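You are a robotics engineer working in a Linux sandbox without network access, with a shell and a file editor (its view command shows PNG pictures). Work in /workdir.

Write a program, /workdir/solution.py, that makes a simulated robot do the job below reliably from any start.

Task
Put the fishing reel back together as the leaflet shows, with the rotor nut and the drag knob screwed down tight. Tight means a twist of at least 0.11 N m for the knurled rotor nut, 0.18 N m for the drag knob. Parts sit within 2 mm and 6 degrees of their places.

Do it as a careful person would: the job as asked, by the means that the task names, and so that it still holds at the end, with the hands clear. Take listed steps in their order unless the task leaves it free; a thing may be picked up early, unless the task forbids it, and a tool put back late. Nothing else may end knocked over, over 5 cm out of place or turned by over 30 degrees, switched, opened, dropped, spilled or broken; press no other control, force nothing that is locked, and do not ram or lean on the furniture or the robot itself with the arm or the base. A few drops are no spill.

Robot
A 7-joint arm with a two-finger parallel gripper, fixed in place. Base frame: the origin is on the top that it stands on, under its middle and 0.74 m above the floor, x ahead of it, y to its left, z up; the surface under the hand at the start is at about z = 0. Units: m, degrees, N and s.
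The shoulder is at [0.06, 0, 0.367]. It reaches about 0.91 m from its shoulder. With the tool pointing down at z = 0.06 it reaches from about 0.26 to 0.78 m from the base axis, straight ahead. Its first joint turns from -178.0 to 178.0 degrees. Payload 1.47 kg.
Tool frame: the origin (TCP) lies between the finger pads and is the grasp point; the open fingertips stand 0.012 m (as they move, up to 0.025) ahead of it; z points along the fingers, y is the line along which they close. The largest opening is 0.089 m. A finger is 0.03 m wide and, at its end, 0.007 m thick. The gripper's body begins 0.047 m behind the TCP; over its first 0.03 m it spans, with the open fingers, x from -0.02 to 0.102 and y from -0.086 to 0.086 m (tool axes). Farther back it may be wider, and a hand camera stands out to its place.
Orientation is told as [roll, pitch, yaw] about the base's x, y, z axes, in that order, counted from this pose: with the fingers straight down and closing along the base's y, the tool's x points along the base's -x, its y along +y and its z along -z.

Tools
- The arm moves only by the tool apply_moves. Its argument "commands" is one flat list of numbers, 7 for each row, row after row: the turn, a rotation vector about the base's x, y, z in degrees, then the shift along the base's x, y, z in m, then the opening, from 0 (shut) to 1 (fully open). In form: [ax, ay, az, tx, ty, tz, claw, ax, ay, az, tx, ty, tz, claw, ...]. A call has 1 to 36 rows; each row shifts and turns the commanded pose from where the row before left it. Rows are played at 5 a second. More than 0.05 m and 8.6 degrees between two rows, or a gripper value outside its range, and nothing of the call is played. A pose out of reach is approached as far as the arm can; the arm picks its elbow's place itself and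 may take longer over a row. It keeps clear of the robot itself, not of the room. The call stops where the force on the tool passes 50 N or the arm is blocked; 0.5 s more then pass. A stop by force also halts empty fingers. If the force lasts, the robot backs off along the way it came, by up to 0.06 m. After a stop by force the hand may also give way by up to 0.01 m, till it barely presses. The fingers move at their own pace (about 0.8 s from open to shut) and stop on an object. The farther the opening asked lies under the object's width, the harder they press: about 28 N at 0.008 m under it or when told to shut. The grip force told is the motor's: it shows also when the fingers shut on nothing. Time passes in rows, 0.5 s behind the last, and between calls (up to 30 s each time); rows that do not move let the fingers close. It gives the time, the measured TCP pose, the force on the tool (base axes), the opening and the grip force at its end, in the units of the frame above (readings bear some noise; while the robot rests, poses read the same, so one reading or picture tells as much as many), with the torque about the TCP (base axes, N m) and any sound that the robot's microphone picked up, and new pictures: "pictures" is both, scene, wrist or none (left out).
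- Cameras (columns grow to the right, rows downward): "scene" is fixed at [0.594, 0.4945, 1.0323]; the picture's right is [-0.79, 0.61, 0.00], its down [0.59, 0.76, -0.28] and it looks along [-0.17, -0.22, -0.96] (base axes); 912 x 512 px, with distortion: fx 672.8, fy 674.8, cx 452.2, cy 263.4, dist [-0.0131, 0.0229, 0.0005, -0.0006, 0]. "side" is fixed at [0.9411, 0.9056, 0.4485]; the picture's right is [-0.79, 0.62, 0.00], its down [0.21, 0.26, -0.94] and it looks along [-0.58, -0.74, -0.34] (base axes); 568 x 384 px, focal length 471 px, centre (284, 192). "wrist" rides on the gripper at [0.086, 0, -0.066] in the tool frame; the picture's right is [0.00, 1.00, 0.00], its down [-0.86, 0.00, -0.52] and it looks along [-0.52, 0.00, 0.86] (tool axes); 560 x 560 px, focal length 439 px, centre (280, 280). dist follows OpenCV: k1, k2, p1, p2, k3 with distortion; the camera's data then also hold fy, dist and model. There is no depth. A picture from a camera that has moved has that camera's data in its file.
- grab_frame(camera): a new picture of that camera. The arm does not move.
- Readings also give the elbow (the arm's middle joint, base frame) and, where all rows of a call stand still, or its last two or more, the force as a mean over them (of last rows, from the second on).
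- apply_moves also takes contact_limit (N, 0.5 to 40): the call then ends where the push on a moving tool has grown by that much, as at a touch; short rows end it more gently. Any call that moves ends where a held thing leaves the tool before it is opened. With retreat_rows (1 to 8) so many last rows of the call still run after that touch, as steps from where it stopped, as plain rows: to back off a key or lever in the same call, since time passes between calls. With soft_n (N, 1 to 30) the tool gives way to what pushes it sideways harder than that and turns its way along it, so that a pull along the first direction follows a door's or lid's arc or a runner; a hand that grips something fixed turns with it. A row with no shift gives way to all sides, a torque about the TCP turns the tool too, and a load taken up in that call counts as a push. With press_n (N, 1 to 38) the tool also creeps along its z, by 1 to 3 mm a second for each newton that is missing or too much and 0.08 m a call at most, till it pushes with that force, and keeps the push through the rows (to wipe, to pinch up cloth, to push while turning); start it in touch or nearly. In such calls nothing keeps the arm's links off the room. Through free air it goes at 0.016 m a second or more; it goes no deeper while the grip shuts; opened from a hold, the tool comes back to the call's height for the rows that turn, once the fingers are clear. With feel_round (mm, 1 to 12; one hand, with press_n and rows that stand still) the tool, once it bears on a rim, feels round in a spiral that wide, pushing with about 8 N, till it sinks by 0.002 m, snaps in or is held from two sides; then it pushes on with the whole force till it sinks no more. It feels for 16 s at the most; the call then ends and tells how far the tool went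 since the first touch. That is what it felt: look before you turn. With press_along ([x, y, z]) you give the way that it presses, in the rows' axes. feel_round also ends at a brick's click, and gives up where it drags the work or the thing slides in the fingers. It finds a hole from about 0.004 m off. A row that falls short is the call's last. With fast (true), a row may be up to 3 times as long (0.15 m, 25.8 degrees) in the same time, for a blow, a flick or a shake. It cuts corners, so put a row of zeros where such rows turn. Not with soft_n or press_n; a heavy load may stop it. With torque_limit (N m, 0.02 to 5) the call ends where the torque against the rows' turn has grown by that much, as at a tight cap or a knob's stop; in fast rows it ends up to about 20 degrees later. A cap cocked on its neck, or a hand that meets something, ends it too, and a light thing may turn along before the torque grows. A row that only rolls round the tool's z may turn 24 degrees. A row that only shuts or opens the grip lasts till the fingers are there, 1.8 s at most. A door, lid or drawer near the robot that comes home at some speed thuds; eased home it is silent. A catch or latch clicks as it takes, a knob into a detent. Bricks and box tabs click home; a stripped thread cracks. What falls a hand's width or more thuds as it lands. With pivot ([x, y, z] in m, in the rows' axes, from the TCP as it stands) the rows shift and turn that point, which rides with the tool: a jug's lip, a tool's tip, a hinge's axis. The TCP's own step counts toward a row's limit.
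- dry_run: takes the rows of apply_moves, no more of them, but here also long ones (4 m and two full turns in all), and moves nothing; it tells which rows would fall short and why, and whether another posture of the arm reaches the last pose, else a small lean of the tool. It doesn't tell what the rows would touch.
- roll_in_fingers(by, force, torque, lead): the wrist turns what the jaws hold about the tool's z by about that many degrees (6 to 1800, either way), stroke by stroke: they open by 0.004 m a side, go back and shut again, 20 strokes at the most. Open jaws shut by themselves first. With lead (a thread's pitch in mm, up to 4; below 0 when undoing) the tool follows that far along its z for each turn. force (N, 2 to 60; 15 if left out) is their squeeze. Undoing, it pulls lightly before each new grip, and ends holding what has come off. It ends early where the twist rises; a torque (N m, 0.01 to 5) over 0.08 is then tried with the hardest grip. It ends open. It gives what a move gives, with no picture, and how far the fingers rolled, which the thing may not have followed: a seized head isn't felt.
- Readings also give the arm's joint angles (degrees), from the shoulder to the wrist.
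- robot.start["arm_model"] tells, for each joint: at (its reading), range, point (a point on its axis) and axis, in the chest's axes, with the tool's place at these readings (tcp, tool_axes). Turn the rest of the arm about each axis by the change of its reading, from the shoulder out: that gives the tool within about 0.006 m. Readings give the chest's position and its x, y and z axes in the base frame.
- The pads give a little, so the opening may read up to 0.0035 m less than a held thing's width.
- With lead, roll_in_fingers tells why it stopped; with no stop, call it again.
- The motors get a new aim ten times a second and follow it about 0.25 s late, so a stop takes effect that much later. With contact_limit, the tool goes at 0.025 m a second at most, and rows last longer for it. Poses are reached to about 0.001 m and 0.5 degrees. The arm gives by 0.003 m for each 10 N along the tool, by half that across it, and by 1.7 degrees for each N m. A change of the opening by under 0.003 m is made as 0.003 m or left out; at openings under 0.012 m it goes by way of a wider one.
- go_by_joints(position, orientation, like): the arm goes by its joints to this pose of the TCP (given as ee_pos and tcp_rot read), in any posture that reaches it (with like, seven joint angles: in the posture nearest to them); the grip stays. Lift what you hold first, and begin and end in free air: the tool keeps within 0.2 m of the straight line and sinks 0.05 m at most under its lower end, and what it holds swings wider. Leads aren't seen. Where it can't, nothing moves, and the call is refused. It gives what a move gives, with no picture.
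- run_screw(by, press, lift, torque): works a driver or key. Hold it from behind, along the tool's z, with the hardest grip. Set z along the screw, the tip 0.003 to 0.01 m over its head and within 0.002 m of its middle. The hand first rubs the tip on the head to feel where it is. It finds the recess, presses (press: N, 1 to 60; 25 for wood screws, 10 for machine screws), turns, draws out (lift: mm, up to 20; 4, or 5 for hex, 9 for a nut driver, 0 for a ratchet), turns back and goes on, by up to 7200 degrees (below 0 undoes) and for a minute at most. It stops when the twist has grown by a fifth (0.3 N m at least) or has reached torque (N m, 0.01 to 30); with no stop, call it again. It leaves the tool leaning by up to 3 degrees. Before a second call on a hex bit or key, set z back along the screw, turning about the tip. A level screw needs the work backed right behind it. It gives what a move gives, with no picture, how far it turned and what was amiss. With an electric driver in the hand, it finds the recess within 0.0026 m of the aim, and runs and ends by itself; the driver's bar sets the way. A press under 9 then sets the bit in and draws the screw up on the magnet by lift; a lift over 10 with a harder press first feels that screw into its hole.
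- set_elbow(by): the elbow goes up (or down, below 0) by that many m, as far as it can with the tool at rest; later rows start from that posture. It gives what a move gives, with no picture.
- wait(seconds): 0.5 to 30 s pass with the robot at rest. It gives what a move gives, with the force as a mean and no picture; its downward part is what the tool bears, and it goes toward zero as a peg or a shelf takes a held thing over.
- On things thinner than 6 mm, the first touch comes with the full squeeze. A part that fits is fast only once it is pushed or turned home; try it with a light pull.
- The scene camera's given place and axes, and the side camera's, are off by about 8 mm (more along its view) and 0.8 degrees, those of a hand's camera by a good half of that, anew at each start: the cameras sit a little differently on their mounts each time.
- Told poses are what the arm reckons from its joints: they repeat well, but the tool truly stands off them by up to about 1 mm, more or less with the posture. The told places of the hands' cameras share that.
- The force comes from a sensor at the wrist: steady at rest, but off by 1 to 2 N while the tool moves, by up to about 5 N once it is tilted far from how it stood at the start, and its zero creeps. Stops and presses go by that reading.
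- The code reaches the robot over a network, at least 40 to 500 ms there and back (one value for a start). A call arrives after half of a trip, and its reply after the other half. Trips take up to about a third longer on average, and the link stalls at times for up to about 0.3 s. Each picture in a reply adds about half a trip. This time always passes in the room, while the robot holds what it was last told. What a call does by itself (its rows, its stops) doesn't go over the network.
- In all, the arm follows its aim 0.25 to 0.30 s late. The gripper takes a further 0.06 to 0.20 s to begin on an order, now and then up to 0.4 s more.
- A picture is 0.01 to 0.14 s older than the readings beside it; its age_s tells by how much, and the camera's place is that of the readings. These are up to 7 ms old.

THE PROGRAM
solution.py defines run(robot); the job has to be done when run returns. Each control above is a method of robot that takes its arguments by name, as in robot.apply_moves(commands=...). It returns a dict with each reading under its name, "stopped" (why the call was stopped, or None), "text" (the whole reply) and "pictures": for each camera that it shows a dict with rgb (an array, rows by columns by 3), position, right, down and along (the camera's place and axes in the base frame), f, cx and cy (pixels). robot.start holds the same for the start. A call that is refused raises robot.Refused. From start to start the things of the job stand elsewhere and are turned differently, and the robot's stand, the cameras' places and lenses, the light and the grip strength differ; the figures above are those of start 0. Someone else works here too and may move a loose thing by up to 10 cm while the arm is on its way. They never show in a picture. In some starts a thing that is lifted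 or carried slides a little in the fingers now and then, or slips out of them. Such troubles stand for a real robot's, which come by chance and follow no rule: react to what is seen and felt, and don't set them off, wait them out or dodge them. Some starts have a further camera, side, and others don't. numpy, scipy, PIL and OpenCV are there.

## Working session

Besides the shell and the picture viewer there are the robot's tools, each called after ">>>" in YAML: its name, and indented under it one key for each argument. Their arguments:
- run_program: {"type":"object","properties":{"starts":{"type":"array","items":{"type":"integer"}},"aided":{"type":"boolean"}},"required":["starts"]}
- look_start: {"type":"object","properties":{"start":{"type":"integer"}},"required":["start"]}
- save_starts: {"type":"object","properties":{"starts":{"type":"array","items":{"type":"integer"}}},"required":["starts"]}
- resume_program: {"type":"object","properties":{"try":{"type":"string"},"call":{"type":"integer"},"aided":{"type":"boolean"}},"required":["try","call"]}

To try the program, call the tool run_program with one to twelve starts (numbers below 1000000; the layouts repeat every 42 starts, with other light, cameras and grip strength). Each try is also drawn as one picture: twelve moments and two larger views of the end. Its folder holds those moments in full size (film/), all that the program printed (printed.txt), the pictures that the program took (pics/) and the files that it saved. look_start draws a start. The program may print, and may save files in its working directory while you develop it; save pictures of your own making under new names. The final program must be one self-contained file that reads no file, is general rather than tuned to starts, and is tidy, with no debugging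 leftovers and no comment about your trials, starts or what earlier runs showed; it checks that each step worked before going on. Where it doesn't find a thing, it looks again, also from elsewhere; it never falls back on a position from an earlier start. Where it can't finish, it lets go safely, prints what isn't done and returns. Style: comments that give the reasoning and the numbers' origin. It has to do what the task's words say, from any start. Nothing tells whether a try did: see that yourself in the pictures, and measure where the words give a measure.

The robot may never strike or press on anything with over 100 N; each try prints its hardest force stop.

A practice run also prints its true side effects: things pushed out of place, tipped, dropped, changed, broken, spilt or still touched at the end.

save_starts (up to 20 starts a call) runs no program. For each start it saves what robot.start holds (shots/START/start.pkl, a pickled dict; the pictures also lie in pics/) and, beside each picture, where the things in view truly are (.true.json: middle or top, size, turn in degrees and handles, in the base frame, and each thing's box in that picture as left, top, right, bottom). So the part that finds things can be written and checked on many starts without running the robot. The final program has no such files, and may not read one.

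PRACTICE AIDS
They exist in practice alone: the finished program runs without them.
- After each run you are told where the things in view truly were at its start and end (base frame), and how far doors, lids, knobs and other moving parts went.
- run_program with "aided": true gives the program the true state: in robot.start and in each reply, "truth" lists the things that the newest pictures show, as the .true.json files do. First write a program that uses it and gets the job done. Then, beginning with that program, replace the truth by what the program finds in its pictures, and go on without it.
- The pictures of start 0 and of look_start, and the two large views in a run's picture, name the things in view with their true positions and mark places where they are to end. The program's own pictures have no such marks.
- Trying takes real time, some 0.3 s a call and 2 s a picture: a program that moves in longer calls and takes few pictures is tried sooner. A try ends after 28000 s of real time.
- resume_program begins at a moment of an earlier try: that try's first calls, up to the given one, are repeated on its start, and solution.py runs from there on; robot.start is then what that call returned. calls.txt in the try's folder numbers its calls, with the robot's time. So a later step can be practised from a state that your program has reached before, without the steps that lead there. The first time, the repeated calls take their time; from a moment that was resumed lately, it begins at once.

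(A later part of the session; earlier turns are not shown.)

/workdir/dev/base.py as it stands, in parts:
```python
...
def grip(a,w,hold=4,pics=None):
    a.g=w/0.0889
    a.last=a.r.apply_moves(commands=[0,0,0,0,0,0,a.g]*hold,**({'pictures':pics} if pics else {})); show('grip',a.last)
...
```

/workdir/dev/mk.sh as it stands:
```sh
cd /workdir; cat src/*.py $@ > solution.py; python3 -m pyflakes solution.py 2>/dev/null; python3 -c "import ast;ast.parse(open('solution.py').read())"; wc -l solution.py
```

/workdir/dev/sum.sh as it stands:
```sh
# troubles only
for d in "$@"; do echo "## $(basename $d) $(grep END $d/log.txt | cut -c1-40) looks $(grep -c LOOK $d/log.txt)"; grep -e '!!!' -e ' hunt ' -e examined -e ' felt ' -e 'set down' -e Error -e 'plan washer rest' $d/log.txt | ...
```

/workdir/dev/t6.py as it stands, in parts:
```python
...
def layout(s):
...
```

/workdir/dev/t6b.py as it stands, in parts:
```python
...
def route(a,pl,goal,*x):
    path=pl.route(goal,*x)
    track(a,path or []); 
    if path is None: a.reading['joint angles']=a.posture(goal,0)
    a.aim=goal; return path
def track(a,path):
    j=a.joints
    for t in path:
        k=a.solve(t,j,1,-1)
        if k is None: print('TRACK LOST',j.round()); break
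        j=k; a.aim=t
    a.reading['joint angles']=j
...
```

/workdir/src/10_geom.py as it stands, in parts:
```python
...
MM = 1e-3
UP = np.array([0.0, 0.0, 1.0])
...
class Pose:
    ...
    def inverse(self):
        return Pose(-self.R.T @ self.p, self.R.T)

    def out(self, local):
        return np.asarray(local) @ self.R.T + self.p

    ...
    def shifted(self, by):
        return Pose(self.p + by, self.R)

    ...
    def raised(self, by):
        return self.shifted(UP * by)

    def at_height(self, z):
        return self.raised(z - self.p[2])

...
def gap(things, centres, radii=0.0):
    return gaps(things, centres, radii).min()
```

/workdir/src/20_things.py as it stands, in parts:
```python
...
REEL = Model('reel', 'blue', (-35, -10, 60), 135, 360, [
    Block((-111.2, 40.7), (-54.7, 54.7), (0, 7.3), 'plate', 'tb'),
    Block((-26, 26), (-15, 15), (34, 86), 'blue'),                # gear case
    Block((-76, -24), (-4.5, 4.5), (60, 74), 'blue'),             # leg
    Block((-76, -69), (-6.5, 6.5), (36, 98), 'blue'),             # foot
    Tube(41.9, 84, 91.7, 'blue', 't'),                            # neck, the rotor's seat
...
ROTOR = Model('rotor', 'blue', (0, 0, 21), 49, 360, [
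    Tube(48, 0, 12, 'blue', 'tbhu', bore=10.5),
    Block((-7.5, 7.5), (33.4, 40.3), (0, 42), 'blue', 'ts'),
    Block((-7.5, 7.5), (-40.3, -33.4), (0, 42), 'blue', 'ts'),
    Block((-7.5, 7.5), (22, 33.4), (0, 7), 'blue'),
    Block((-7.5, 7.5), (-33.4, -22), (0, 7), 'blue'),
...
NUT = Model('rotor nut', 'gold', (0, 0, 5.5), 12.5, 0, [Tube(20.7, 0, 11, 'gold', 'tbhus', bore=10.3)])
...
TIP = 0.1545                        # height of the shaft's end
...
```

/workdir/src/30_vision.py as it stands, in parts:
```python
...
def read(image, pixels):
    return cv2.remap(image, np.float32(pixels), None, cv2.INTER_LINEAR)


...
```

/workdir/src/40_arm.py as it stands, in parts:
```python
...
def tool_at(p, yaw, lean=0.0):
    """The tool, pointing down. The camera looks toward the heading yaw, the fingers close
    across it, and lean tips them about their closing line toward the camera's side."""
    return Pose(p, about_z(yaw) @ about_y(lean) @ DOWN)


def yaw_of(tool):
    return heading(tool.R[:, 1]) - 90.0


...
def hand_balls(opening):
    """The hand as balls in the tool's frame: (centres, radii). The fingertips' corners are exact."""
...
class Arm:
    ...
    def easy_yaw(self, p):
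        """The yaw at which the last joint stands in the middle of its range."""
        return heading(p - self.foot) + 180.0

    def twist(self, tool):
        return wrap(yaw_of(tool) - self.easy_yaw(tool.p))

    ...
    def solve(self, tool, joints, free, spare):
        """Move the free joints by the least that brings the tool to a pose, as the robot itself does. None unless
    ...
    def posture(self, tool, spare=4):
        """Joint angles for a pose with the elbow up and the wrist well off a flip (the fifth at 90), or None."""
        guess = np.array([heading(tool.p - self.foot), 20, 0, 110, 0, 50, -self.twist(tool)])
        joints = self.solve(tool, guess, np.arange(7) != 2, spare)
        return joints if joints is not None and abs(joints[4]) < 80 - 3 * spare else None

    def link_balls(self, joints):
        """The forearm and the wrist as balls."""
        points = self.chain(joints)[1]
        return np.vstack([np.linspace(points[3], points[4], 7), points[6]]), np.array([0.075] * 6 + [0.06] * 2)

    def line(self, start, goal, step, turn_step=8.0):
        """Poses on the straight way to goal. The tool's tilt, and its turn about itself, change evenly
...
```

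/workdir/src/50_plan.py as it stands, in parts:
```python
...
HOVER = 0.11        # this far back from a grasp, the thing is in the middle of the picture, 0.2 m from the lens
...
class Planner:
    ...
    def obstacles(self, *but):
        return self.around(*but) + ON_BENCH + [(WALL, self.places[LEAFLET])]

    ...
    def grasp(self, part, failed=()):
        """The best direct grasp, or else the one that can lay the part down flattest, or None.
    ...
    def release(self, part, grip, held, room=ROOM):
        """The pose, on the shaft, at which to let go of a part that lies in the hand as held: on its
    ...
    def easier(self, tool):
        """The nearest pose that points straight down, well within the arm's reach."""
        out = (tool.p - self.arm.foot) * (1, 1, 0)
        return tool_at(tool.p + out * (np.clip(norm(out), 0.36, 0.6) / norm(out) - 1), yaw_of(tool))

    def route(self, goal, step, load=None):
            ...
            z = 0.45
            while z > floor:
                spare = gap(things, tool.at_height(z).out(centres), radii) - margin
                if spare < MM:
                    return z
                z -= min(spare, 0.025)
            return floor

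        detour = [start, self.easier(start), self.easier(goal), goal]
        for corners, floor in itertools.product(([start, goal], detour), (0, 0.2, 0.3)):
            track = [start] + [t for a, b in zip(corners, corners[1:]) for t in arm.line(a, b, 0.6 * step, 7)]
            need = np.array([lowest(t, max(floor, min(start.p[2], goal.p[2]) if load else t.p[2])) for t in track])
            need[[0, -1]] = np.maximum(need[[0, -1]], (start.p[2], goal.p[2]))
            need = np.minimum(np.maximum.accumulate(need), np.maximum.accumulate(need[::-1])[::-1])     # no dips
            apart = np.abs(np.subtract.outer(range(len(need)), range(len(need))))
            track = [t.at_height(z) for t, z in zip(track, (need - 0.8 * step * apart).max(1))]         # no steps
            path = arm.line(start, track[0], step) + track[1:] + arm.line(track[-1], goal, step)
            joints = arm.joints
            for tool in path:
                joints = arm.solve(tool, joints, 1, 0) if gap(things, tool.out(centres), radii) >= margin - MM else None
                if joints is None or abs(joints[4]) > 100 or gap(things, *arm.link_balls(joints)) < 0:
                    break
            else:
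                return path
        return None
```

```bash
cd /workdir && cat dev/t6.py; python3 dev/t6b.py 26; ls runs | tail -30; cat dev/drop.py; cat dev/moved.py dev/landed.py
```

```text
exec(open('/workdir/dev/lib.py').read())
R=pickle.load(open('dev/reels.pkl','rb')); R[27]=(np.array([.36885,-.12712,0]),47.5)
class Rb: pass
def lean_of(t): return round(np.degrees(np.arcsin(-(about_z(-yaw_of(t))@t.R[:,2])[0])))
def layout(s):
    rb=Rb(); rb.start=start(s); a=Arm(rb); T=truth(s); reel=upright(*R[s])
    if s!=27:
        v=View(rb.start['pictures']['scene']); d=[]
        for m in (ROTOR,SPOOL,GEAR,NUT,KNOB):
            f=[p for sc,p in search(v,m,T[m].p,0.05,[],most=1) if sc>0.65]
            if f: d.append((T[m].p-f[0].p,1/(norm(T[m].p-reel.p)+0.02)**2))
        reel=reel.shifted(np.average([x for x,w in d],0,[w for x,w in d])*(1,1,0))
    P={STAND:Pose(),REEL:reel,LEAFLET:reel@Pose((-.22,0,0)),**T}; return a,P,Planner(a,P)
def descr(pl,g):
    m=g.part; rel=pl.release(m,g.grip,g.held); room=hand_gaps(pl.obstacles(m),g.tool.p,g.tool.R,g.opening); pt=g.held.out(UP*g.grip.level)
    return f"G{GRIPS[m].index(g.grip)} l{lean_of(g.tool)} o{pt[0]*1000:.0f} b{(fingertip(g.grip.width)-pt[2])*1000:.1f} g{room*1000:.1f}"+(f' z+{(rel.p[2]-SEATS[m].landing)*1000:.0f}' if rel else ' REGRASP->%.0f'%pl.laid_down(m,g.grip,g.held)[1].tilt)+(' UP' if g.way is UP else '')+(' feel' if g.feel else '')
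if __name__=='__main__' and 't6' in sys.argv[0]:
  for s in (map(int,sys.argv[1:]) if len(sys.argv)>1 else range(42)):
    a,P,pl=layout(s); o=f'{s}:'; t0=time.time()
    for m in SEATS:
        g=pl.grasp(m); r=norm((P[m].p-a.foot)[:2])
        if g is None: o+=f' {m.name[:7]}!!(r={r:.2f})'
        elif lean_of(g.tool) or abs(g.held.p[0])>.001 or g.grip is not GRIPS[m][0] or not g.direct: o+=f' {m.name[-5:]}(r={r:.2f} {descr(pl,g)})'
        P[m]=P[REEL].raised(SEATS[m].home)
    print(o,f'{time.time()-t0:.1f}s',flush=True)
26: r nut(r=0.24 G0 l-8 o0 b2.0 g2.7 z+0 j5=22 end [ 0. -1.] NOROUTE2) asher(r=0.79 G0 l32 o-8 b2.0 g4.3 z+15 j5=39 end [68. 52.]) 7s
019_start8
019_start9
020_start12
020_start5
020_start7
021_start42
021_start47
021_start49
021_start52
021_start53
021_start55
021_start56
021_start65
021_start67
021_start69
021_start72
021_start73
022_start100
022_start108
022_start110
022_start119
022_start121
022_start122
022_start125
022_start85
022_start86
022_start87
022_start90
022_start95
023_start0

def truth_of(reading, part):
    key={ROTOR:'reel rotor',GEAR:'click gear',SPOOL:'reel spool',FIBRE:'fiber drag washer',STEEL:'steel drag washer',NUT:'knurled rotor nut',KNOB:'drag knob'}[part]
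    return ([t for t in reading.get('truth') or [] if t['name']==key] or [None])[0]
def dev_offset():
    a=RNG.uniform(0,360); d=RNG.choice([1.2,1.8,2.5]); dev('OFFSET',d,a)
    return about_z(a)[:,0]*d*MM
def run(robot):
    global RNG
    job=Job(robot); dev_begin(job); arm,scout=job.arm,job.scout
    seed=int(abs(robot.start['ee_pos'][0])*1e4); RNG=np.random.default_rng(seed); k=[0,0,1,1,3,4,4,4][seed%8]
    try:
        scout.survey()
        for i,part in enumerate(SEATS):
            dev('=====',part.name)
            if i<k:
                job.fit_part(part); continue
            scout.wanted=part
            try:
                grip,held=job.pick(part); goal=job.plan.release(part,grip,held)
                path=job.plan.route(goal.at_height(TIP+0.018)@held.inverse(),0.02,(part,held))
                n=int(RNG.integers(max(1,len(path)-14),len(path)-1)); lean=RNG.uniform(-14,14)
                path=[Pose(t.p+UP*0.004,turn(t.R[:,1]*np.radians(lean*min(1,(j+1)/3)))@t.R) for j,t in enumerate(path)]
                rows=[]; a=arm.aim
                for j,t in enumerate(path[:n+4]):
                    sp=np.degrees(rotvec_of(t.R@a.R.T)); rows+=[*sp,*(t.p-a.p),(arm.opening if j<n-1 else min(FULL,grip.width+0.012))/FULL]; a=t
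                for j in range(0,len(rows),36*7): arm.reading=robot.apply_moves(commands=[float(x) for x in rows[j:j+36*7]],fast=True)
                arm.aim=arm.pose; dev('DROPPED',part.name,path[min(n+1,len(path)-1)]@held,arm.reading['stopped'])
            except Trouble as t: dev('!!! TROUBLE',str(t))
            job.holding=None; arm.opening=FULL; scout.places.pop(part,None); scout.loose.remove(part)
            arm.move(arm.aim.at_height(0.25)); robot.wait(seconds=2)
            t=None
            for j in range(4):
                r=robot.apply_moves(commands=[0,0,0,0,0,0,1],pictures='both'); t=truth_of(r,part)
                if t: break
                tool=job.plan.lookout(scout.places[REEL].out(about_z(120*j)@(0.12,0,0)))
                if tool: scout.go(tool)
            dev('LANDED',part.name,str(t and (t['centre'],t['yaw'],t['tilt'],t['foot_top_z'])))
            if t is None or t['centre'][2]<-0.02: continue
            c=np.array(t['centre']); things=job.plan.around(); seen=[]
            for lean,twist in itertools.product((10,-10,30),(0,100,-100,50,-50,150,-150)):
                tool=tool_at((0,0,0),arm.easy_yaw(c)+twist,lean); tool=tool.shifted(c-tool.out(LENS+0.22*SIGHT))
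                if len(seen)<2 and all(abs(twist-x)>60 for x in seen) and job.plan.room(tool,FULL,things)>0.015 and job.plan.in_sight(tool,c+UP*0.005,things):
                    try: scout.go(tool)
                    except Trouble: continue
                    scout.look(); seen.append(twist); dev('VIEW',part.name,str(truth_of(arm.reading,part) and (truth_of(arm.reading,part)['centre'],truth_of(arm.reading,part)['tilt'])))
            r=part.radius/MM
            BALL=Model('ball '+part.name,part.colour,(0,0,0),r,0,[Tube(1.7*r,-20,(t['foot_top_z'][1]-c[2])/MM,part.colour)]); scout.places[BALL]=Pose(c)
    except Trouble as t: dev('!!! TROUBLE',str(t))
    except Exception: dev('CRASH'); _D['lines'].append(traceback.format_exc())
    dev_end()
exec(open('/workdir/dev/lib.py').read())
for d in sys.argv[1:]:
    V=pickle.load(open(d+'/views.pkl','rb')); last={}; out=[]
    for x in V:
        T=x['truth']; T=T['wrist']['things'] if isinstance(T,dict) and 'wrist' in T else T
        for t in T or []:
            c=np.array(t['centre']); n=t['name']
            if n in last and norm(c-last[n][1])>0.003 and c[2]<0.06: out.append(f"{n} t{last[n][0]:.0f}-{x['t']:.0f} {norm(c-last[n][1])*1000:.0f}mm -> {c}")
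            last[n]=(x['t'],c)
    print(d[5:],out)
    print('    ',[l.split('in hand ')[1].split()[0]+l.split('->')[1].rstrip()[:24]+'..'+l.split()[-2] for l in open(d+'/log.txt') if 'in hand' in l and 'True' in l])
import glob,re,sys,numpy as np
rows=[]
for d in sorted(glob.glob(sys.argv[1])):
    L=open(d+'/log.txt').read().split('\n'); 
    for l in L:
        if 'calibrated' in l: m=re.search(r'<(\S+) (\S+) \S+ y(\S+)>',l); reel=np.array([float(m[1]),float(m[2])]); a=np.radians(float(m[3])); R=np.array([[np.cos(a),np.sin(a)],[-np.sin(a),np.cos(a)]])
        if 'DROPPED' in l: m=re.search(r'DROPPED (.*) <(\S+) (\S+) (\S+) y\S+( tilt (\S+))?>',l); dr=np.array([float(m[i]) for i in (2,3,4)]); tl=m[6]
        if 'LANDED' in l:
            n=l.split('LANDED ')[1]; name=n.split(' (')[0].split(' None')[0]
            if 'None' in n: rows.append((name,d[-2:],'from',(R@(dr[:2]-reel)).round(),round(dr[2]),tl,'lost')); continue
            c,y,t,f=eval('('+n.split(' (')[1]); c=np.array(c)*1000
            rows.append((name,d[-2:],'from',(R@(dr[:2]-reel)).round(),round(dr[2]),tl,'to',(R@(c[:2]-reel)).round(),'z',round(f[0]*1000),'tilt',t,'moved',round(np.linalg.norm(c[:2]-dr[:2]))))
for r in sorted(rows,key=lambda r:r[0]): print(*r)
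```

View /workdir/start0/pics/000_scene.png

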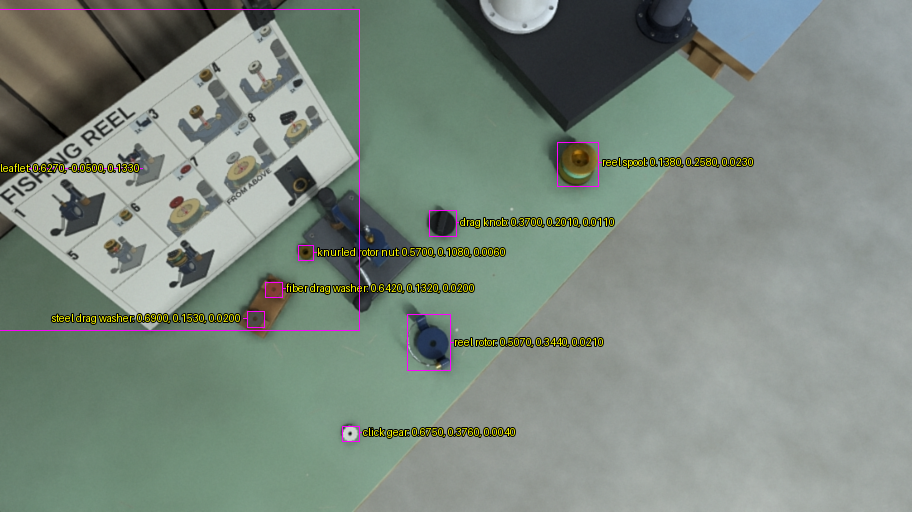

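```bash
cd /workdir && cat > /tmp/d26.py <<'EOF'
import sys
sys.argv=['x']
exec(open('/workdir/dev/t6b.py').read().split("# whole job")[0])
a,P,pl=layout(26); a.reading=dict(a.reading); a.aim=tool_at(P[REEL].p+UP*.2,a.easy_yaw(P[REEL].p)); a.reading['joint angles']=a.posture(a.aim)
P[ROTOR]=P[REEL].raised(.092)
m=NUT; g=pl.grasp(m); print(g.tool.p, yaw_of(g.tool), a.twist(g.tool), g.way, a.posture(g.tool), P[REEL].p, a.limits)
a.opening=a.reading['gripper_width']=g.opening
route(a,pl,g.tool.shifted(HOVER*g.way),.035); print(a.joints)
track(a,a.line(a.aim,g.tool,.01)); track(a,a.line(a.aim,g.tool.shifted(.06*g.way),.01)); a.opening=a.reading['gripper_width']=g.grip.width
print(a.joints)
rel=pl.release(m,g.grip,g.held); goal=rel.at_height(TIP+.018)@g.held.inverse()
print(goal.p,a.twist(goal))
centres,radii=hand_balls(a.opening)
j=a.joints
for t in a.line(a.aim,goal,.012,7):
    j=a.solve(t,j,1,0) if j is not None else None
    print(t.p, [ (m.name, round(gap([(m,p)],t.out(centres),radii)*1000)) for m,p in pl.obstacles(NUT) if gap([(m,p)],t.out(centres),radii)<.025], j if j is None else j.round(), None if j is None else gap(pl.obstacles(NUT),*a.link_balls(j)))
print('up')
j=a.joints
for z in np.arange(a.aim.p[2],.45,.02):
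    t=a.aim.at_height(z)
    j=a.solve(t,j,1,0) if j is not None else None
    print(t.p, [ (m.name, round(gap([(m,p)],t.out(centres),radii)*1000)) for m,p in pl.obstacles(NUT) if gap([(m,p)],t.out(centres),radii)<.025], j if j is None else j.round(), None if j is None else gap(pl.obstacles(NUT),*a.link_balls(j)))
EOF
python3 /tmp/d26.py
```

```text
[0.0142 0.2432 0.0292] -92.99999999999999 -13.654643480774382 [0.0073 0.139  0.9903] [104.7702  18.3129   0.     163.3106  21.8118   6.4847  -4.0789] [0.356  0.3364 0.    ] [[-175.  175.]
 [-116.  118.]
 [-175.  175.]
 [  -3.  181.]
 [-175.  175.]
 [ -95.  178.]
 [-175.  175.]]
[ 76.9016 -11.3106  24.0036 163.7891  11.2243  34.9108   3.4951]
[ 70.129    1.5461  29.0743 165.323    2.6167  21.1653   9.7388]
[0.3578 0.3391 0.2017] 7.314079602895902
[0.0257 0.2544 0.0923] [('stand', 14)] [ 69.   1.  28. 165.   4.  22.   8.] 0.03
[0.0367 0.2572 0.0959] [('stand', 16)] [ 68.  -0.  27. 165.   5.  23.   7.] 0.03
[0.0478 0.26   0.0996] [('stand', 19)] [ 67.  -1.  26. 165.   5.  24.   6.] 0.03
[0.0589 0.2628 0.1032] [('stand', 21)] [ 66.  -2.  25. 164.   5.  25.   6.] 0.03
[0.07   0.2656 0.1069] [('stand', 24)] [ 64.  -2.  24. 164.   5.  26.   5.] 0.03
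[0.081  0.2685 0.1105] [] [ 63.  -3.  22. 163.   5.  27.   5.] 0.03
[0.0921 0.2713 0.1142] [] [ 62.  -3.  21. 162.   5.  29.   4.] 0.03
[0.1032 0.2741 0.1178] [] [ 61.  -3.  20. 161.   4.  30.   4.] 0.03
[0.1142 0.2769 0.1215] [] [ 60.  -3.  19. 160.   4.  31.   4.] 0.03
[0.1253 0.2798 0.1251] [] [ 59.  -3.  18. 159.   4.  32.   3.] 0.03
[0.1364 0.2826 0.1288] [] [ 58.  -3.  17. 158.   3.  33.   3.] 0.03
[0.1475 0.2854 0.1324] [] [ 57.  -3.  16. 157.   3.  34.   3.] 0.03
[0.1585 0.2882 0.1361] [] [ 56.  -3.  15. 156.   2.  35.   3.] 0.03
[0.1696 0.2911 0.1397] [] [ 55.  -2.  14. 154.   2.  36.   2.] 0.03
[0.1807 0.2939 0.1434] [] [ 54.  -2.  14. 153.   1.  37.   2.] 0.03
[0.1917 0.2967 0.147 ] [] [ 53.  -1.  13. 152.   1.  38.   2.] 0.03
[0.2028 0.2995 0.1507] [] [ 52.  -1.  12. 150.   1.  38.   1.] 0.03
[0.2139 0.3023 0.1543] [] [ 52.  -0.  11. 148.   0.  39.   1.] 0.03
[0.225  0.3052 0.1579] [] [ 51.   1.  11. 147.  -0.  40.   1.] 0.03
[0.236  0.308  0.1616] [] [ 50.   1.  10. 145.  -0.  41.   0.] 0.03
[0.2471 0.3108 0.1652] [] [ 50.   2.   9. 143.  -1.  42.  -0.] 0.03
[0.2582 0.3136 0.1689] [] [ 49.   3.   9. 142.  -1.  43.  -1.] 0.03
[0.2693 0.3165 0.1725] [] [ 49.   4.   8. 140.  -1.  45.  -1.] 0.03
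[0.2803 0.3193 0.1762] [('rotor', 24)] [ 48.   5.   7. 138.  -1.  46.  -2.] 0.03
[0.2914 0.3221 0.1798] [('rotor', 21)] [ 47.   6.   7. 136.  -2.  47.  -2.] 0.03
[0.3025 0.3249 0.1835] [('rotor', 23)] [ 47.   7.   6. 134.  -2.  48.  -3.] 0.03
[0.3135 0.3278 0.1871] [('reel', 21)] [ 47.   8.   6. 132.  -2.  49.  -3.] 0.03
[0.3246 0.3306 0.1908] [('reel', 14)] [ 46.   9.   6. 130.  -2.  50.  -4.] 0.03
[0.3357 0.3334 0.1944] [('reel', 13)] [ 46.  10.   5. 127.  -2.  51.  -4.] 0.03
[0.3468 0.3362 0.1981] [('reel', 18)] [ 45.  11.   5. 125.  -2.  52.  -5.] 0.03
[0.3578 0.3391 0.2017] [('reel', 24)] [ 45.  12.   4. 123.  -2.  53.  -5.] 0.03
up
[0.0146 0.2515 0.0886] [('stand', 12)] [ 70.   2.  29. 165.   3.  21.  10.] 0.03
[0.0146 0.2515 0.1086] [('stand', 12)] [ 70.  -5.  31. 165.  10.  27.   5.] 0.023134956752293365
[0.0146 0.2515 0.1286] [('stand', 12)] [ 71. -11.  31. 165.  14.  33.   2.] 0.01801680572530441
[0.0146 0.2515 0.1486] [] [ 72. -16.  30. 165.  16.  38.   0.] 0.014921832767523457
[0.0146 0.2515 0.1686] [] [ 73. -21.  29. 164.  17.  44.  -0.] 0.013018974288035293
[0.0146 0.2515 0.1886] [] [ 74. -25.  27. 163.  17.  49.  -1.] 0.011834206082010398
[0.0146 0.2515 0.2086] [] [ 74. -29.  26. 161.  17.  54.  -1.] 0.01109322840311748
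[0.0146 0.2515 0.2286] [] [ 74. -32.  25. 159.  16.  59.  -1.] 0.010630342308714416
[0.0146 0.2515 0.2486] [] [ 74. -34.  24. 157.  16.  63.  -2.] 0.010343872667065615
[0.0146 0.2515 0.2686] [] [ 74. -36.  23. 155.  15.  68.  -2.] 0.010171838708040268
[0.0146 0.2515 0.2886] [] [ 74. -38.  22. 153.  15.  72.  -2.] 0.010077231891808355
[0.0146 0.2515 0.3086] [] [ 74. -39.  21. 150.  14.  75.  -2.] 0.010038678198299289
[0.0146 0.2515 0.3286] [] [ 74. -40.  21. 147.  13.  79.  -2.] 0.010044497645688225
[0.0146 0.2515 0.3486] [] [ 74. -40.  20. 144.  13.  82.  -2.] 0.010088999806487003
[0.0146 0.2515 0.3686] [] [ 73. -40.  19. 141.  12.  86.  -1.] 0.01017024642837655
[0.0146 0.2515 0.3886] [] [ 73. -40.  19. 138.  12.  89.  -1.] 0.010288759442952877
[0.0146 0.2515 0.4086] [] [ 73. -40.  18. 135.  11.  92.  -1.] 0.010446829377805097
[0.0146 0.2515 0.4286] [] [ 73. -39.  18. 131.  11.  95.  -1.] 0.01064820664406059
[0.0146 0.2515 0.4486] [] [ 73. -39.  17. 127.  10.  98.  -1.] 0.010898048086717224
```

```bash
cd /workdir && cat > /tmp/d26.py <<'EOF'
import sys
sys.argv=['x','26']
src=open('/workdir/dev/t6b.py').read()
a,b=src.split("# whole job")
exec(a)
import inspect
s=open('/workdir/src/50_plan.py').read()
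s=s.replace("                    break\n            else:\n                return path","                    print('fail',floor,len(corners),tool.p,joints, gap(things, tool.out(centres), radii),margin, None if joints is None else gap(things, *arm.link_balls(joints)));break\n            else:\n                return path")
exec(s)
exec("#"+b)
EOF
python3 /tmp/d26.py
```

```text
fail 0 2 [0.0146 0.2508 0.1304] [ 42.9654 -18.8705  63.3135 164.0261  32.6496  37.3692 -11.4898] 0.011776162438070597 0.010897827420087106 -0.006181878142651823
fail 0.2 2 [0.0146 0.2508 0.1225] [ 40.0819 -16.3402  66.2375 164.223   31.5845  34.6202 -10.6149] 0.01113515073321536 0.010897827420087106 -0.004078890912039113
fail 0.3 2 [0.0146 0.2508 0.123 ] [ 40.2033 -16.5805  66.1413 164.1992  31.7811  34.851  -10.7624] 0.01113515073321536 0.010897827420087106 -0.004381829911039067
fail 0 4 [0.0146 0.2508 0.1304] [ 42.9654 -18.8705  63.3135 164.0261  32.6496  37.3692 -11.4898] 0.011776162438070597 0.010897827420087106 -0.006181878142651823
fail 0.2 4 [0.0146 0.2508 0.1225] [ 40.0819 -16.3402  66.2375 164.223   31.5845  34.6202 -10.6149] 0.01113515073321536 0.010897827420087106 -0.004078890912039113
fail 0.3 4 [0.0146 0.2508 0.123 ] [ 40.2033 -16.5805  66.1413 164.1992  31.7811  34.851  -10.7624] 0.01113515073321536 0.010897827420087106 -0.004381829911039067
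26: r nut(r=0.24 G0 l-8 o0 b2.0 g2.7 z+0 j5=22 end [ 0. -1.] NOROUTE2) asher(r=0.79 G0 l32 o-8 b2.0 g4.3 z+15 j5=39 end [68. 52.]) 7s
```

```bash
cd /workdir && python3 - <<'EOF'
p='src/50_plan.py'; s=open(p).read()
s=s.replace("""        detour = [start, self.easier(start), self.easier(goal), goal]
""","""        detour = [start, self.easier(start), self.easier(goal), goal]
        best = (-0.02, None)        # the balls that stand for the forearm are bigger than it by about that much
""")
s=s.replace("""            joints = arm.joints
            for tool in path:
                joints = arm.solve(tool, joints, 1, 0) if gap(things, tool.out(centres), radii) >= margin - MM else None
                if joints is None or abs(joints[4]) > 100 or gap(things, *arm.link_balls(joints)) < 0:
                    break
            else:
                return path
        return None
""","""            joints, room = arm.joints, 0.0
            for tool in path:
                joints = arm.solve(tool, joints, 1, 0) if gap(things, tool.out(centres), radii) >= margin - MM else None
                if joints is None or abs(joints[4]) > 100:
                    break
                room = min(room, gap(things, *arm.link_balls(joints)))
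            else:
                if room == 0:
                    return path
                best = max(best, (room, path), key=lambda option: option[0])
        return best[1]
""")
open(p,'w').write(s)
EOF
python3 dev/t6b.py 26; sh dev/mk.sh dev/hooks.py
```

```text
26: asher(r=0.79 G0 l32 o-8 b2.0 g4.3 z+15 j5=39 end [68. 52.]) 8s
1749 solution.py
```

>>> run_program:
  starts: [86,100,122,95,87,85,110,119,90,108,121,125]
  aided: true

```text
start 86: the program ran to its end; ended at 764 s after 327 calls; force stops 0; side effects: none; picture: runs/024_start86/film.png
truly, at the start (base frame, m): reel rotor middle [0.571, 0.295, 0.021], turned 163.0 degrees; click gear middle [0.419, 0.302, 0.004], turned -137.0 degrees; reel spool middle [0.412, 0.132, 0.023], turned 45.0 degrees; fiber drag washer middle [0.754, 0.311, 0.02], turned -178.0 degrees; steel drag washer middle [0.806, 0.312, 0.02], turned -178.0 degrees; knurled rotor nut middle [0.46, 0.068, 0.006], turned 111.0 degrees; drag knob middle [0.237, -0.062, 0.011], turned 86.0 degrees; leaflet middle [0.661, -0.042, 0.133], turned -133.0 degrees
truly, at the end (base frame, m): reel rotor middle [0.48, 0.212, 0.113], turned -145.0 degrees; click gear middle [0.484, 0.205, 0.12], turned 172.0 degrees; reel spool middle [0.484, 0.205, 0.124], turned 40.0 degrees; fiber drag washer middle [0.484, 0.205, 0.136], turned 98.0 degrees; steel drag washer middle [0.484, 0.205, 0.139], turned 103.0 degrees; knurled rotor nut middle [0.484, 0.205, 0.11], turned 117.0 degrees; drag knob middle [0.484, 0.205, 0.152], turned -160.0 degrees; leaflet middle [0.661, -0.042, 0.133], turned -133.0 degrees; washer rest middle [0.779, 0.312, 0.009], turned -179.0 degrees
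Trying again: the fibre washer does not go on the shaft.
Trying again: stopped in row 29: the held thing left the tool; the commanded pose is now the measured one.
Trying again: stopped in row 7: the held thing left the tool; the commanded pose is now the measured one.
Trying again: stopped in row 6: the held thing left the tool; the commanded pose is now the measured one.

start 100: the program ran to its end; ended at 705 s after 269 calls; force stops 0; side effects: none; picture: runs/024_start100/film.png
truly, at the start (base frame, m): reel rotor middle [0.617, 0.055, 0.021], turned -123.0 degrees; click gear middle [0.693, 0.158, 0.004], turned 142.0 degrees; reel spool middle [0.234, 0.095, 0.023], turned -164.0 degrees; fiber drag washer middle [0.773, 0.246, 0.02], turned -172.0 degrees; steel drag washer middle [0.825, 0.253, 0.02], turned -172.0 degrees; knurled rotor nut middle [0.626, 0.149, 0.006], turned -1.0 degrees; drag knob middle [0.455, 0.224, 0.011], turned 12.0 degrees
truly, at the end (base frame, m): reel rotor middle [0.502, 0.111, 0.113], turned 178.0 degrees; click gear middle [0.502, 0.103, 0.12], turned 98.0 degrees; reel spool middle [0.502, 0.102, 0.124], turned 131.0 degrees; fiber drag washer middle [0.501, 0.102, 0.136], turned 83.0 degrees; steel drag washer middle [0.501, 0.102, 0.139], turned 144.0 degrees; knurled rotor nut middle [0.502, 0.103, 0.11], turned -9.0 degrees; drag knob middle [0.502, 0.103, 0.152], turned -25.0 degrees; leaflet middle [0.58, -0.19, 0.133], turned -168.0 degrees; washer rest middle [0.764, 0.237, 0.009], turned -172.0 degrees
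Trying again: stopped in row 7: the held thing left the tool; the commanded pose is now the measured one.
Trying again: the fingers met something on the way down.

start 122: the program ran to its end; ended at 537 s after 252 calls; force stops 0; side effects: none; picture: runs/024_start122/film.png
truly, at the start (base frame, m): reel rotor middle [0.693, 0.269, 0.021], turned 134.0 degrees; click gear middle [0.636, 0.104, 0.004], turned -169.0 degrees; reel spool middle [0.214, 0.144, 0.023], turned 89.0 degrees; fiber drag washer middle [0.823, 0.121, 0.02], turned 161.0 degrees; steel drag washer middle [0.872, 0.104, 0.02], turned 161.0 degrees; knurled rotor nut middle [0.466, 0.291, 0.006], turned -167.0 degrees; drag knob middle [0.339, 0.225, 0.011], turned -169.0 degrees
truly, at the end (base frame, m): reel rotor middle [0.497, 0.123, 0.113], turned -177.0 degrees; click gear middle [0.498, 0.115, 0.12], turned 118.0 degrees; reel spool middle [0.498, 0.115, 0.124], turned -16.0 degrees; fiber drag washer middle [0.498, 0.114, 0.136], turned 55.0 degrees; steel drag washer middle [0.498, 0.115, 0.139], turned 54.0 degrees; knurled rotor nut middle [0.498, 0.115, 0.11], turned 175.0 degrees; drag knob middle [0.498, 0.115, 0.152], turned 127.0 degrees; leaflet middle [0.451, -0.188, 0.133], turned 175.0 degrees; washer rest middle [0.845, 0.113, 0.009], turned 160.0 degrees
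Trying again: the fibre washer does not go on the shaft.

start 95: the program ran to its end; ended at 625 s after 245 calls; force stops 0; side effects: none; picture: runs/024_start95/film.png
truly, at the start (base frame, m): reel rotor middle [0.608, 0.186, 0.021], turned -58.0 degrees; click gear middle [0.347, -0.058, 0.004], turned -25.0 degrees; reel spool middle [0.574, 0.068, 0.023], turned 69.0 degrees; fiber drag washer middle [0.267, 0.05, 0.02], turned 16.0 degrees; steel drag washer middle [0.217, 0.036, 0.02], turned 16.0 degrees; knurled rotor nut middle [0.636, 0.102, 0.006], turned 149.0 degrees; drag knob middle [0.661, 0.352, 0.011], turned -77.0 degrees
truly, at the end (base frame, m): reel rotor middle [0.499, 0.158, 0.113], turned 39.0 degrees; click gear middle [0.493, 0.165, 0.12], turned -49.0 degrees; reel spool middle [0.493, 0.164, 0.124], turned 16.0 degrees; fiber drag washer middle [0.493, 0.164, 0.136], turned 24.0 degrees; steel drag washer middle [0.493, 0.164, 0.139], turned 24.0 degrees; knurled rotor nut middle [0.493, 0.164, 0.11], turned 158.0 degrees; drag knob middle [0.493, 0.164, 0.152], turned -101.0 degrees; leaflet middle [0.32, 0.356, 0.133], turned 30.0 degrees; washer rest middle [0.242, 0.043, 0.009], turned 16.0 degrees

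start 87: the program ran to its end; ended at 493 s after 239 calls; force stops 0; side effects: none; picture: runs/024_start87/film.png
truly, at the start (base frame, m): reel rotor middle [0.569, 0.208, 0.021], turned -21.0 degrees; click gear middle [0.563, 0.279, 0.004], turned -97.0 degrees; reel spool middle [0.3, 0.235, 0.023], turned 93.0 degrees; fiber drag washer middle [0.739, 0.061, 0.02], turned 151.0 degrees; steel drag washer middle [0.784, 0.036, 0.02], turned 151.0 degrees; knurled rotor nut middle [0.224, 0.066, 0.006], turned -3.0 degrees; drag knob middle [0.362, 0.074, 0.011], turned -26.0 degrees; leaflet middle [0.581, -0.184, 0.133], turned 172.0 degrees
truly, at the end (base frame, m): reel rotor middle [0.525, 0.108, 0.113], turned 178.0 degrees; click gear middle [0.525, 0.1, 0.12], turned -164.0 degrees; reel spool middle [0.525, 0.099, 0.124], turned 11.0 degrees; fiber drag washer middle [0.526, 0.1, 0.136], turned 53.0 degrees; steel drag washer middle [0.525, 0.099, 0.139], turned 72.0 degrees; knurled rotor nut middle [0.525, 0.1, 0.11], turned -19.0 degrees; drag knob middle [0.525, 0.1, 0.152], turned -62.0 degrees; leaflet middle [0.581, -0.184, 0.133], turned 172.0 degrees; washer rest middle [0.761, 0.049, 0.009], turned 151.0 degrees

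start 85: the program ran to its end; ended at 548 s after 247 calls; force stops 0; side effects: none; picture: runs/024_start85/film.png
truly, at the start (base frame, m): reel rotor middle [0.575, -0.293, 0.021], turned -87.0 degrees; click gear middle [0.812, -0.207, 0.004], turned 85.0 degrees; reel spool middle [0.596, -0.133, 0.023], turned 121.0 degrees; fiber drag washer middle [0.629, -0.024, 0.02], turned 176.0 degrees; steel drag washer middle [0.681, -0.028, 0.02], turned 176.0 degrees; knurled rotor nut middle [0.419, 0.05, 0.006], turned 62.0 degrees; drag knob middle [0.252, -0.082, 0.011], turned -98.0 degrees; washer rest middle [0.655, -0.026, 0.009], turned 176.0 degrees; leaflet middle [0.486, -0.468, 0.133], turned 172.0 degrees
truly, at the end (base frame, m): reel rotor middle [0.468, -0.147, 0.113], turned 171.0 degrees; click gear middle [0.467, -0.155, 0.12], turned -27.0 degrees; reel spool middle [0.467, -0.155, 0.124], turned 51.0 degrees; fiber drag washer middle [0.468, -0.155, 0.136], turned 13.0 degrees; steel drag washer middle [0.467, -0.156, 0.139], turned 20.0 degrees; knurled rotor nut middle [0.467, -0.155, 0.11], turned 22.0 degrees; drag knob middle [0.467, -0.155, 0.152], turned -139.0 degrees; washer rest middle [0.655, -0.026, 0.009], turned 176.0 degrees; leaflet middle [0.486, -0.468, 0.133], turned 172.0 degrees

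start 110: the program ran to its end; ended at 508 s after 247 calls; force stops 0; side effects: none; picture: runs/024_start110/film.png
truly, at the start (base frame, m): reel rotor middle [0.51, 0.422, 0.021], turned 77.0 degrees; click gear middle [0.372, 0.482, 0.004], turned -146.0 degrees; reel spool middle [0.216, 0.275, 0.023], turned 96.0 degrees; fiber drag washer middle [0.544, 0.557, 0.02], turned -156.0 degrees; steel drag washer middle [0.592, 0.578, 0.02], turned -156.0 degrees; knurled rotor nut middle [0.014, 0.24, 0.006], turned -138.0 degrees; drag knob middle [0.305, 0.18, 0.011], turned 16.0 degrees
truly, at the end (base frame, m): reel rotor middle [0.351, 0.341, 0.113], turned -137.0 degrees; click gear middle [0.357, 0.335, 0.12], turned 124.0 degrees; reel spool middle [0.357, 0.335, 0.124], turned 0.0 degrees; fiber drag washer middle [0.357, 0.335, 0.136], turned 77.0 degrees; steel drag washer middle [0.357, 0.335, 0.139], turned 81.0 degrees; knurled rotor nut middle [0.357, 0.335, 0.11], turned 176.0 degrees; drag knob middle [0.357, 0.335, 0.152], turned -8.0 degrees; leaflet middle [0.674, 0.19, 0.133], turned -135.0 degrees; washer rest middle [0.567, 0.567, 0.009], turned -156.0 degrees

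start 119: the program did not end by itself; ended at 10204 s after 12180 calls; force stops 0; side effects: reel knob is still touched; picture: runs/024_start119/film.png
truly, at the start (base frame, m): reel rotor middle [0.508, -0.416, 0.021], turned 128.0 degrees; click gear middle [0.146, -0.166, 0.004], turned -165.0 degrees; reel spool middle [0.292, -0.447, 0.023], turned 140.0 degrees; fiber drag washer middle [0.263, -0.292, 0.02], turned -55.0 degrees; steel drag washer middle [0.234, -0.249, 0.02], turned -55.0 degrees; knurled rotor nut middle [0.219, -0.361, 0.006], turned 133.0 degrees; drag knob middle [0.612, -0.427, 0.011], turned 64.0 degrees; washer rest middle [0.249, -0.27, 0.009], turned -55.0 degrees; leaflet middle [0.527, -0.022, 0.133], turned -30.0 degrees
truly, at the end (base frame, m): reel rotor middle [0.388, -0.349, 0.113], turned -30.0 degrees; click gear middle [0.391, -0.342, 0.12], turned -177.0 degrees; reel spool middle [0.391, -0.342, 0.124], turned 151.0 degrees; fiber drag washer middle [0.391, -0.342, 0.136], turned -128.0 degrees; steel drag washer middle [0.391, -0.342, 0.139], turned -134.0 degrees; knurled rotor nut middle [0.391, -0.342, 0.11], turned 158.0 degrees; drag knob middle [0.391, -0.342, 0.152], turned 90.0 degrees; washer rest middle [0.249, -0.27, 0.009], turned -55.0 degrees; leaflet middle [0.527, -0.022, 0.133], turned -30.0 degrees

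start 90: the program ran to its end; ended at 624 s after 260 calls; force stops 0; side effects: none; picture: runs/024_start90/film.png
truly, at the start (base frame, m): reel rotor middle [0.479, 0.355, 0.021], turned 57.0 degrees; click gear middle [0.551, 0.414, 0.004], turned -155.0 degrees; reel spool middle [0.328, 0.147, 0.023], turned 117.0 degrees; fiber drag washer middle [0.694, 0.376, 0.02], turned -158.0 degrees; steel drag washer middle [0.742, 0.396, 0.02], turned -158.0 degrees; knurled rotor nut middle [0.521, 0.094, 0.006], turned -168.0 degrees; drag knob middle [0.281, 0.077, 0.011], turned 136.0 degrees
truly, at the end (base frame, m): reel rotor middle [0.422, 0.211, 0.113], turned -147.0 degrees; click gear middle [0.426, 0.204, 0.12], turned 142.0 degrees; reel spool middle [0.427, 0.204, 0.124], turned 101.0 degrees; fiber drag washer middle [0.426, 0.204, 0.136], turned 92.0 degrees; steel drag washer middle [0.426, 0.204, 0.139], turned 94.0 degrees; knurled rotor nut middle [0.426, 0.204, 0.11], turned 40.0 degrees; drag knob middle [0.426, 0.204, 0.152], turned 7.0 degrees; leaflet middle [0.522, -0.101, 0.133], turned -138.0 degrees; washer rest middle [0.718, 0.386, 0.009], turned -158.0 degrees
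Trying again: stopped in row 8: the held thing left the tool; the commanded pose is now the measured one.
Trying again: stopped in row 12: the held thing left the tool; the commanded pose is now the measured one.

start 108: the program ran to its end; ended at 508 s after 241 calls; force stops 0; side effects: none; picture: runs/024_start108/film.png
truly, at the start (base frame, m): reel rotor middle [0.816, 0.032, 0.021], turned 43.0 degrees; click gear middle [0.459, 0.022, 0.004], turned -94.0 degrees; reel spool middle [0.26, 0.065, 0.023], turned -48.0 degrees; fiber drag washer middle [0.69, -0.134, 0.02], turned -158.0 degrees; steel drag washer middle [0.738, -0.114, 0.02], turned -158.0 degrees; knurled rotor nut middle [0.386, 0.036, 0.006], turned 107.0 degrees; drag knob middle [0.245, -0.052, 0.011], turned -175.0 degrees; leaflet middle [0.358, -0.365, 0.133], turned 166.0 degrees
truly, at the end (base frame, m): reel rotor middle [0.455, -0.074, 0.113], turned 177.0 degrees; click gear middle [0.455, -0.082, 0.12], turned -159.0 degrees; reel spool middle [0.454, -0.082, 0.124], turned -100.0 degrees; fiber drag washer middle [0.455, -0.082, 0.136], turned -180.0 degrees; steel drag washer middle [0.454, -0.081, 0.139], turned 178.0 degrees; knurled rotor nut middle [0.455, -0.082, 0.11], turned 94.0 degrees; drag knob middle [0.455, -0.082, 0.152], turned -172.0 degrees; leaflet middle [0.358, -0.365, 0.133], turned 166.0 degrees; washer rest middle [0.714, -0.124, 0.009], turned -158.0 degrees

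start 121: the program ran to its end; ended at 560 s after 259 calls; force stops 0; side effects: none; picture: runs/024_start121/film.png
truly, at the start (base frame, m): reel rotor middle [0.525, 0.213, 0.021], turned -142.0 degrees; click gear middle [0.294, 0.175, 0.004], turned 160.0 degrees; reel spool middle [0.561, 0.427, 0.023], turned -133.0 degrees; fiber drag washer middle [0.373, 0.105, 0.02], turned 25.0 degrees; steel drag washer middle [0.325, 0.083, 0.02], turned 25.0 degrees; knurled rotor nut middle [0.502, 0.08, 0.006], turned -49.0 degrees; drag knob middle [0.658, 0.536, 0.011], turned 114.0 degrees; washer rest middle [0.349, 0.094, 0.009], turned 25.0 degrees; leaflet middle [0.197, 0.426, 0.133], turned 45.0 degrees
truly, at the end (base frame, m): reel rotor middle [0.449, 0.283, 0.113], turned 58.0 degrees; click gear middle [0.442, 0.287, 0.12], turned 119.0 degrees; reel spool middle [0.442, 0.287, 0.124], turned 172.0 degrees; fiber drag washer middle [0.442, 0.287, 0.136], turned 54.0 degrees; steel drag washer middle [0.442, 0.286, 0.139], turned 64.0 degrees; knurled rotor nut middle [0.442, 0.287, 0.11], turned -23.0 degrees; drag knob middle [0.442, 0.287, 0.152], turned 147.0 degrees; leaflet middle [0.197, 0.426, 0.133], turned 45.0 degrees; washer rest middle [0.349, 0.094, 0.009], turned 25.0 degrees
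Trying again: the fingers missed the rotor nut.
Trying again: stopped in row 6: the held thing left the tool; the commanded pose is now the measured one.

start 125: the program did not end by itself; ended at 10316 s after 9908 calls; force stops 0; side effects: reel knob is still touched; picture: runs/024_start125/film.png
truly, at the start (base frame, m): reel rotor middle [0.277, 0.101, 0.021], turned -100.0 degrees; click gear middle [0.486, -0.172, 0.004], turned -50.0 degrees; reel spool middle [0.848, 0.107, 0.023], turned -51.0 degrees; fiber drag washer middle [0.29, -0.099, 0.02], turned 28.0 degrees; steel drag washer middle [0.244, -0.123, 0.02], turned 28.0 degrees; knurled rotor nut middle [0.613, 0.065, 0.006], turned -127.0 degrees; drag knob middle [0.704, 0.044, 0.011], turned 104.0 degrees; washer rest middle [0.267, -0.111, 0.009], turned 28.0 degrees
truly, at the end (base frame, m): reel rotor middle [0.488, -0.022, 0.113], turned 13.0 degrees; click gear middle [0.486, -0.014, 0.12], turned -55.0 degrees; reel spool middle [0.486, -0.014, 0.124], turned -89.0 degrees; fiber drag washer middle [0.486, -0.014, 0.136], turned 47.0 degrees; steel drag washer middle [0.486, -0.014, 0.139], turned 48.0 degrees; knurled rotor nut middle [0.485, -0.014, 0.11], turned -129.0 degrees; drag knob middle [0.485, -0.014, 0.152], turned 131.0 degrees; washer rest middle [0.267, -0.111, 0.009], turned 28.0 degrees; leaflet middle [0.515, 0.325, 0.133], turned 11.0 degrees
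```

```bash
cd /workdir; N=20 sh dev/sum.sh runs/024_*; ls runs/024_start119; sed -n 225,262p runs/024_start119/calls.txt | cut -c1-220
```

```text
## 024_start100  704.4 END real 929.2 cpu 49.19 looks 40
 315.6 !!! TROUBLE stopped in row 7: the held thing left the tool; the commanded pose is now the measured one <298.6 100.5 94.8 y-156.2 lean 8.1> 0.04
 317.2 hunt spool [297.6 100.3 0] 0.32
 335.4 examined spool 2 0.8691 <262.0 95.7 -0.3 y-0.0> [262 95.72 22.18]
 408.4 plan washer rest <799.4 249.3 -0.0 y8.2> <794.5 248.6 29.4 y-171.8 lean 24.0> 0 [-0.4026 -0.05778 0.9135] True False
 489.4 !!! TROUBLE the fingers met something on the way down <455.3 224.5 30.8 y-152.9 lean 0.2> 0.0512
 493.3 hunt drag knob [456.2 224.5 -4.105e-13] 0.32
 512.9 examined drag knob 2 0.9105 <486.7 181.1 -0.5 y19.4> [486.7 181.1 10.52]
## 024_start108  508.1 END real 741.5 cpu 35.05 looks 31
 316.7 hunt steel washer [732 -120.7 18] 0.25
## 024_start110  508.0 END real 792.6 cpu 31.63 looks 30
## 024_start119  looks 
## 024_start121  560.3 END real 784.8 cpu 38.06 looks 39
  95.1 !!! TROUBLE the fingers missed the rotor nut <502.2 81.1 26.8 y-165.2 lean 0.1> 0.0087
  98.6 hunt rotor nut [501.1 81.06 -2.094e-13] 0.32
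 113.1 examined rotor nut 2 0.9402 <486.9 1.1 -0.3 y-0.0> [486.9 1.071 5.244]
 130.1 !!! TROUBLE stopped in row 6: the held thing left the tool; the commanded pose is now the measured one <486.2 1.5 81.7 y-179.9 lean 0.1> 0.0081
 131.3 hunt rotor nut [487 1.038 0] 0.32
 145.8 examined rotor nut 2 0.9433 <488.2 1.1 -0.2 y0.0> [488.2 1.11 5.299]
## 024_start122  537.3 END real 777.2 cpu 35.2 looks 35
 286.0 !!! TROUBLE the fibre washer does not go on the shaft <496.2 114.5 189.2 y-161.3 lean 23.9> 0.0235
 294.6 set down fibre washer <646.5 124.5 7.8 y-47.9 tilt 6.5> <647.9 124.5 28.5 y-167.8 lean 16.2> stopped in row 11: the force on the tool changed b
 299.6 hunt fibre washer [646.5 124.5 7.773] 0.32
 312.4 examined fibre washer 2 0.9852 <644.5 123.3 -0.4 y0.0> [644.5 123.3 1.108]
## 024_start125  looks 
## 024_start85  548.0 END real 815.3 cpu 34.2 looks 30
## 024_start86  763.8 END real 1013 cpu 87.8 looks 54
 274.7 hunt fibre washer [780.6 316.3 -1.041e-13] 0.25
 303.6 !!! TROUBLE the fibre washer does not go on the shaft <482.3 203.7 190.7 y-158.8 lean 23.7> 0.0232
 312.1 set down fibre washer <351.2 210.8 8.5 y-24.5 tilt 16.4> <355.7 214.0 25.5 y-143.5 lean 0.2> stopped in row 11: the force on the tool changed b
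 317.1 hunt fibre washer [351.2 210.8 8.477] 0.32
 335.4 examined fibre washer 2 0.9768 <347.6 207.8 -0.6 y0.0> [347.6 207.8 0.9177]
 427.4 !!! TROUBLE stopped in row 29: the held thing left the tool; the commanded pose is now the measured on <454.0 169.3 187.7 y-160.6 lean 7.9> 0.0
 428.4 hunt drag knob [452 168 0] 0.32
 456.1 examined drag knob 2 0.4996 <516.1 104.6 28.1 y-247.3 lean 36.0> [522.1 107.1 19.21]
 473.7 examined drag knob 2 0.8838 <311.0 32.8 21.7 y51.8 lean 0.0> [311 32.76 10.73]
 492.2 !!! TROUBLE stopped in row 7: the held thing left the tool; the commanded pose is now the measured one <350.3 38.3 87.3 y-172.8 lean 31.7> 0.02
 493.4 hunt drag knob [345.8 36.91 0] 0.32
 510.7 examined drag knob 2 0.8226 <342.9 27.7 20.7 y-134.4 lean 36.0> [338.3 32.22 11.8]
 535.4 !!! TROUBLE stopped in row 6: the held thing left the tool; the commanded pose is now the measured one <376.3 51.6 86.1 y-66.2 lean 20.6> 0.028
 536.7 hunt drag knob [377.8 49.52 0] 0.32
 554.5 examined drag knob 2 0.8132 <397.0 -26.5 20.6 y-151.1 lean 36.0> [393.9 -20.81 11.7]
 582.7 set down drag knob <419.6 -9.8 15.4 y-6.5 tilt 64.7> <419.5 -22.2 27.8 y-89.9 lean 56.2> None
 587.9 hunt drag knob [419.6 -9.795 15.44] 0.32
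 611.3 examined drag knob 2 0.9171 <415.9 -21.8 -0.6 y-21.7> [415.9 -21.83 10.35]
## 024_start87  493.0 END real 727 cpu 33.01 looks 30
## 024_start90  623.7 END real 867.4 cpu 50.96 looks 38
 102.3 !!! TROUBLE stopped in row 8: the held thing left the tool; the commanded pose is now the measured one <496.9 122.3 168.7 y-94.1 lean 0.1> 0.00
 103.5 hunt rotor nut [496.9 122.4 0] 0.32
 121.8 examined rotor nut 2 0.8371 <509.5 111.8 -0.2 y0.0> [509.5 111.8 5.299]
 425.4 !!! TROUBLE stopped in row 12: the held thing left the tool; the commanded pose is now the measured on <360.3 147.2 141.4 y-154.5 lean 0.2> 0.0
 426.6 hunt drag knob [360.6 146.7 0] 0.32
 449.9 examined drag knob 2 0.8523 <317.9 198.4 -0.3 y36.7> [317.9 198.4 10.7]
## 024_start95  625.1 END real 911 cpu 64.46 looks 30
calls.txt
film
film.png
pics
printed.txt
solution.py
225 478.4 s apply_moves
226 479.2 s apply_moves
227 480.2 s apply_moves
228 481.0 s apply_moves
229 481.8 s apply_moves
230 482.6 s apply_moves
231 483.4 s apply_moves
232 484.2 s apply_moves
233 485.0 s apply_moves
234 485.8 s apply_moves
235 486.6 s apply_moves
236 487.4 s apply_moves
237 488.3 s apply_moves
238 489.1 s apply_moves
239 489.9 s apply_moves
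240 490.7 s apply_moves
241 491.5 s apply_moves
242 492.3 s apply_moves
243 493.1 s apply_moves
244 493.9 s apply_moves
245 494.8 s apply_moves
246 495.6 s apply_moves
247 496.4 s apply_moves
248 497.2 s apply_moves
249 498.0 s apply_moves
250 498.8 s apply_moves
251 499.6 s apply_moves
252 500.4 s apply_moves
253 501.2 s apply_moves
254 502.0 s apply_moves
255 502.9 s apply_moves
256 503.7 s apply_moves
257 504.5 s apply_moves
258 505.3 s apply_moves
259 506.1 s apply_moves
260 506.9 s apply_moves
261 507.7 s apply_moves
262 508.5 s apply_movesgrep: runs/024_start119/log.txt: No such file or directory
grep: runs/024_start119/log.txt: No such file or directory
grep: runs/024_start119/log.txt: No such file or directory
grep: runs/024_start125/log.txt: No such file or directory
grep: runs/024_start125/log.txt: No such file or directory
grep: runs/024_start125/log.txt: No such file or directory
```

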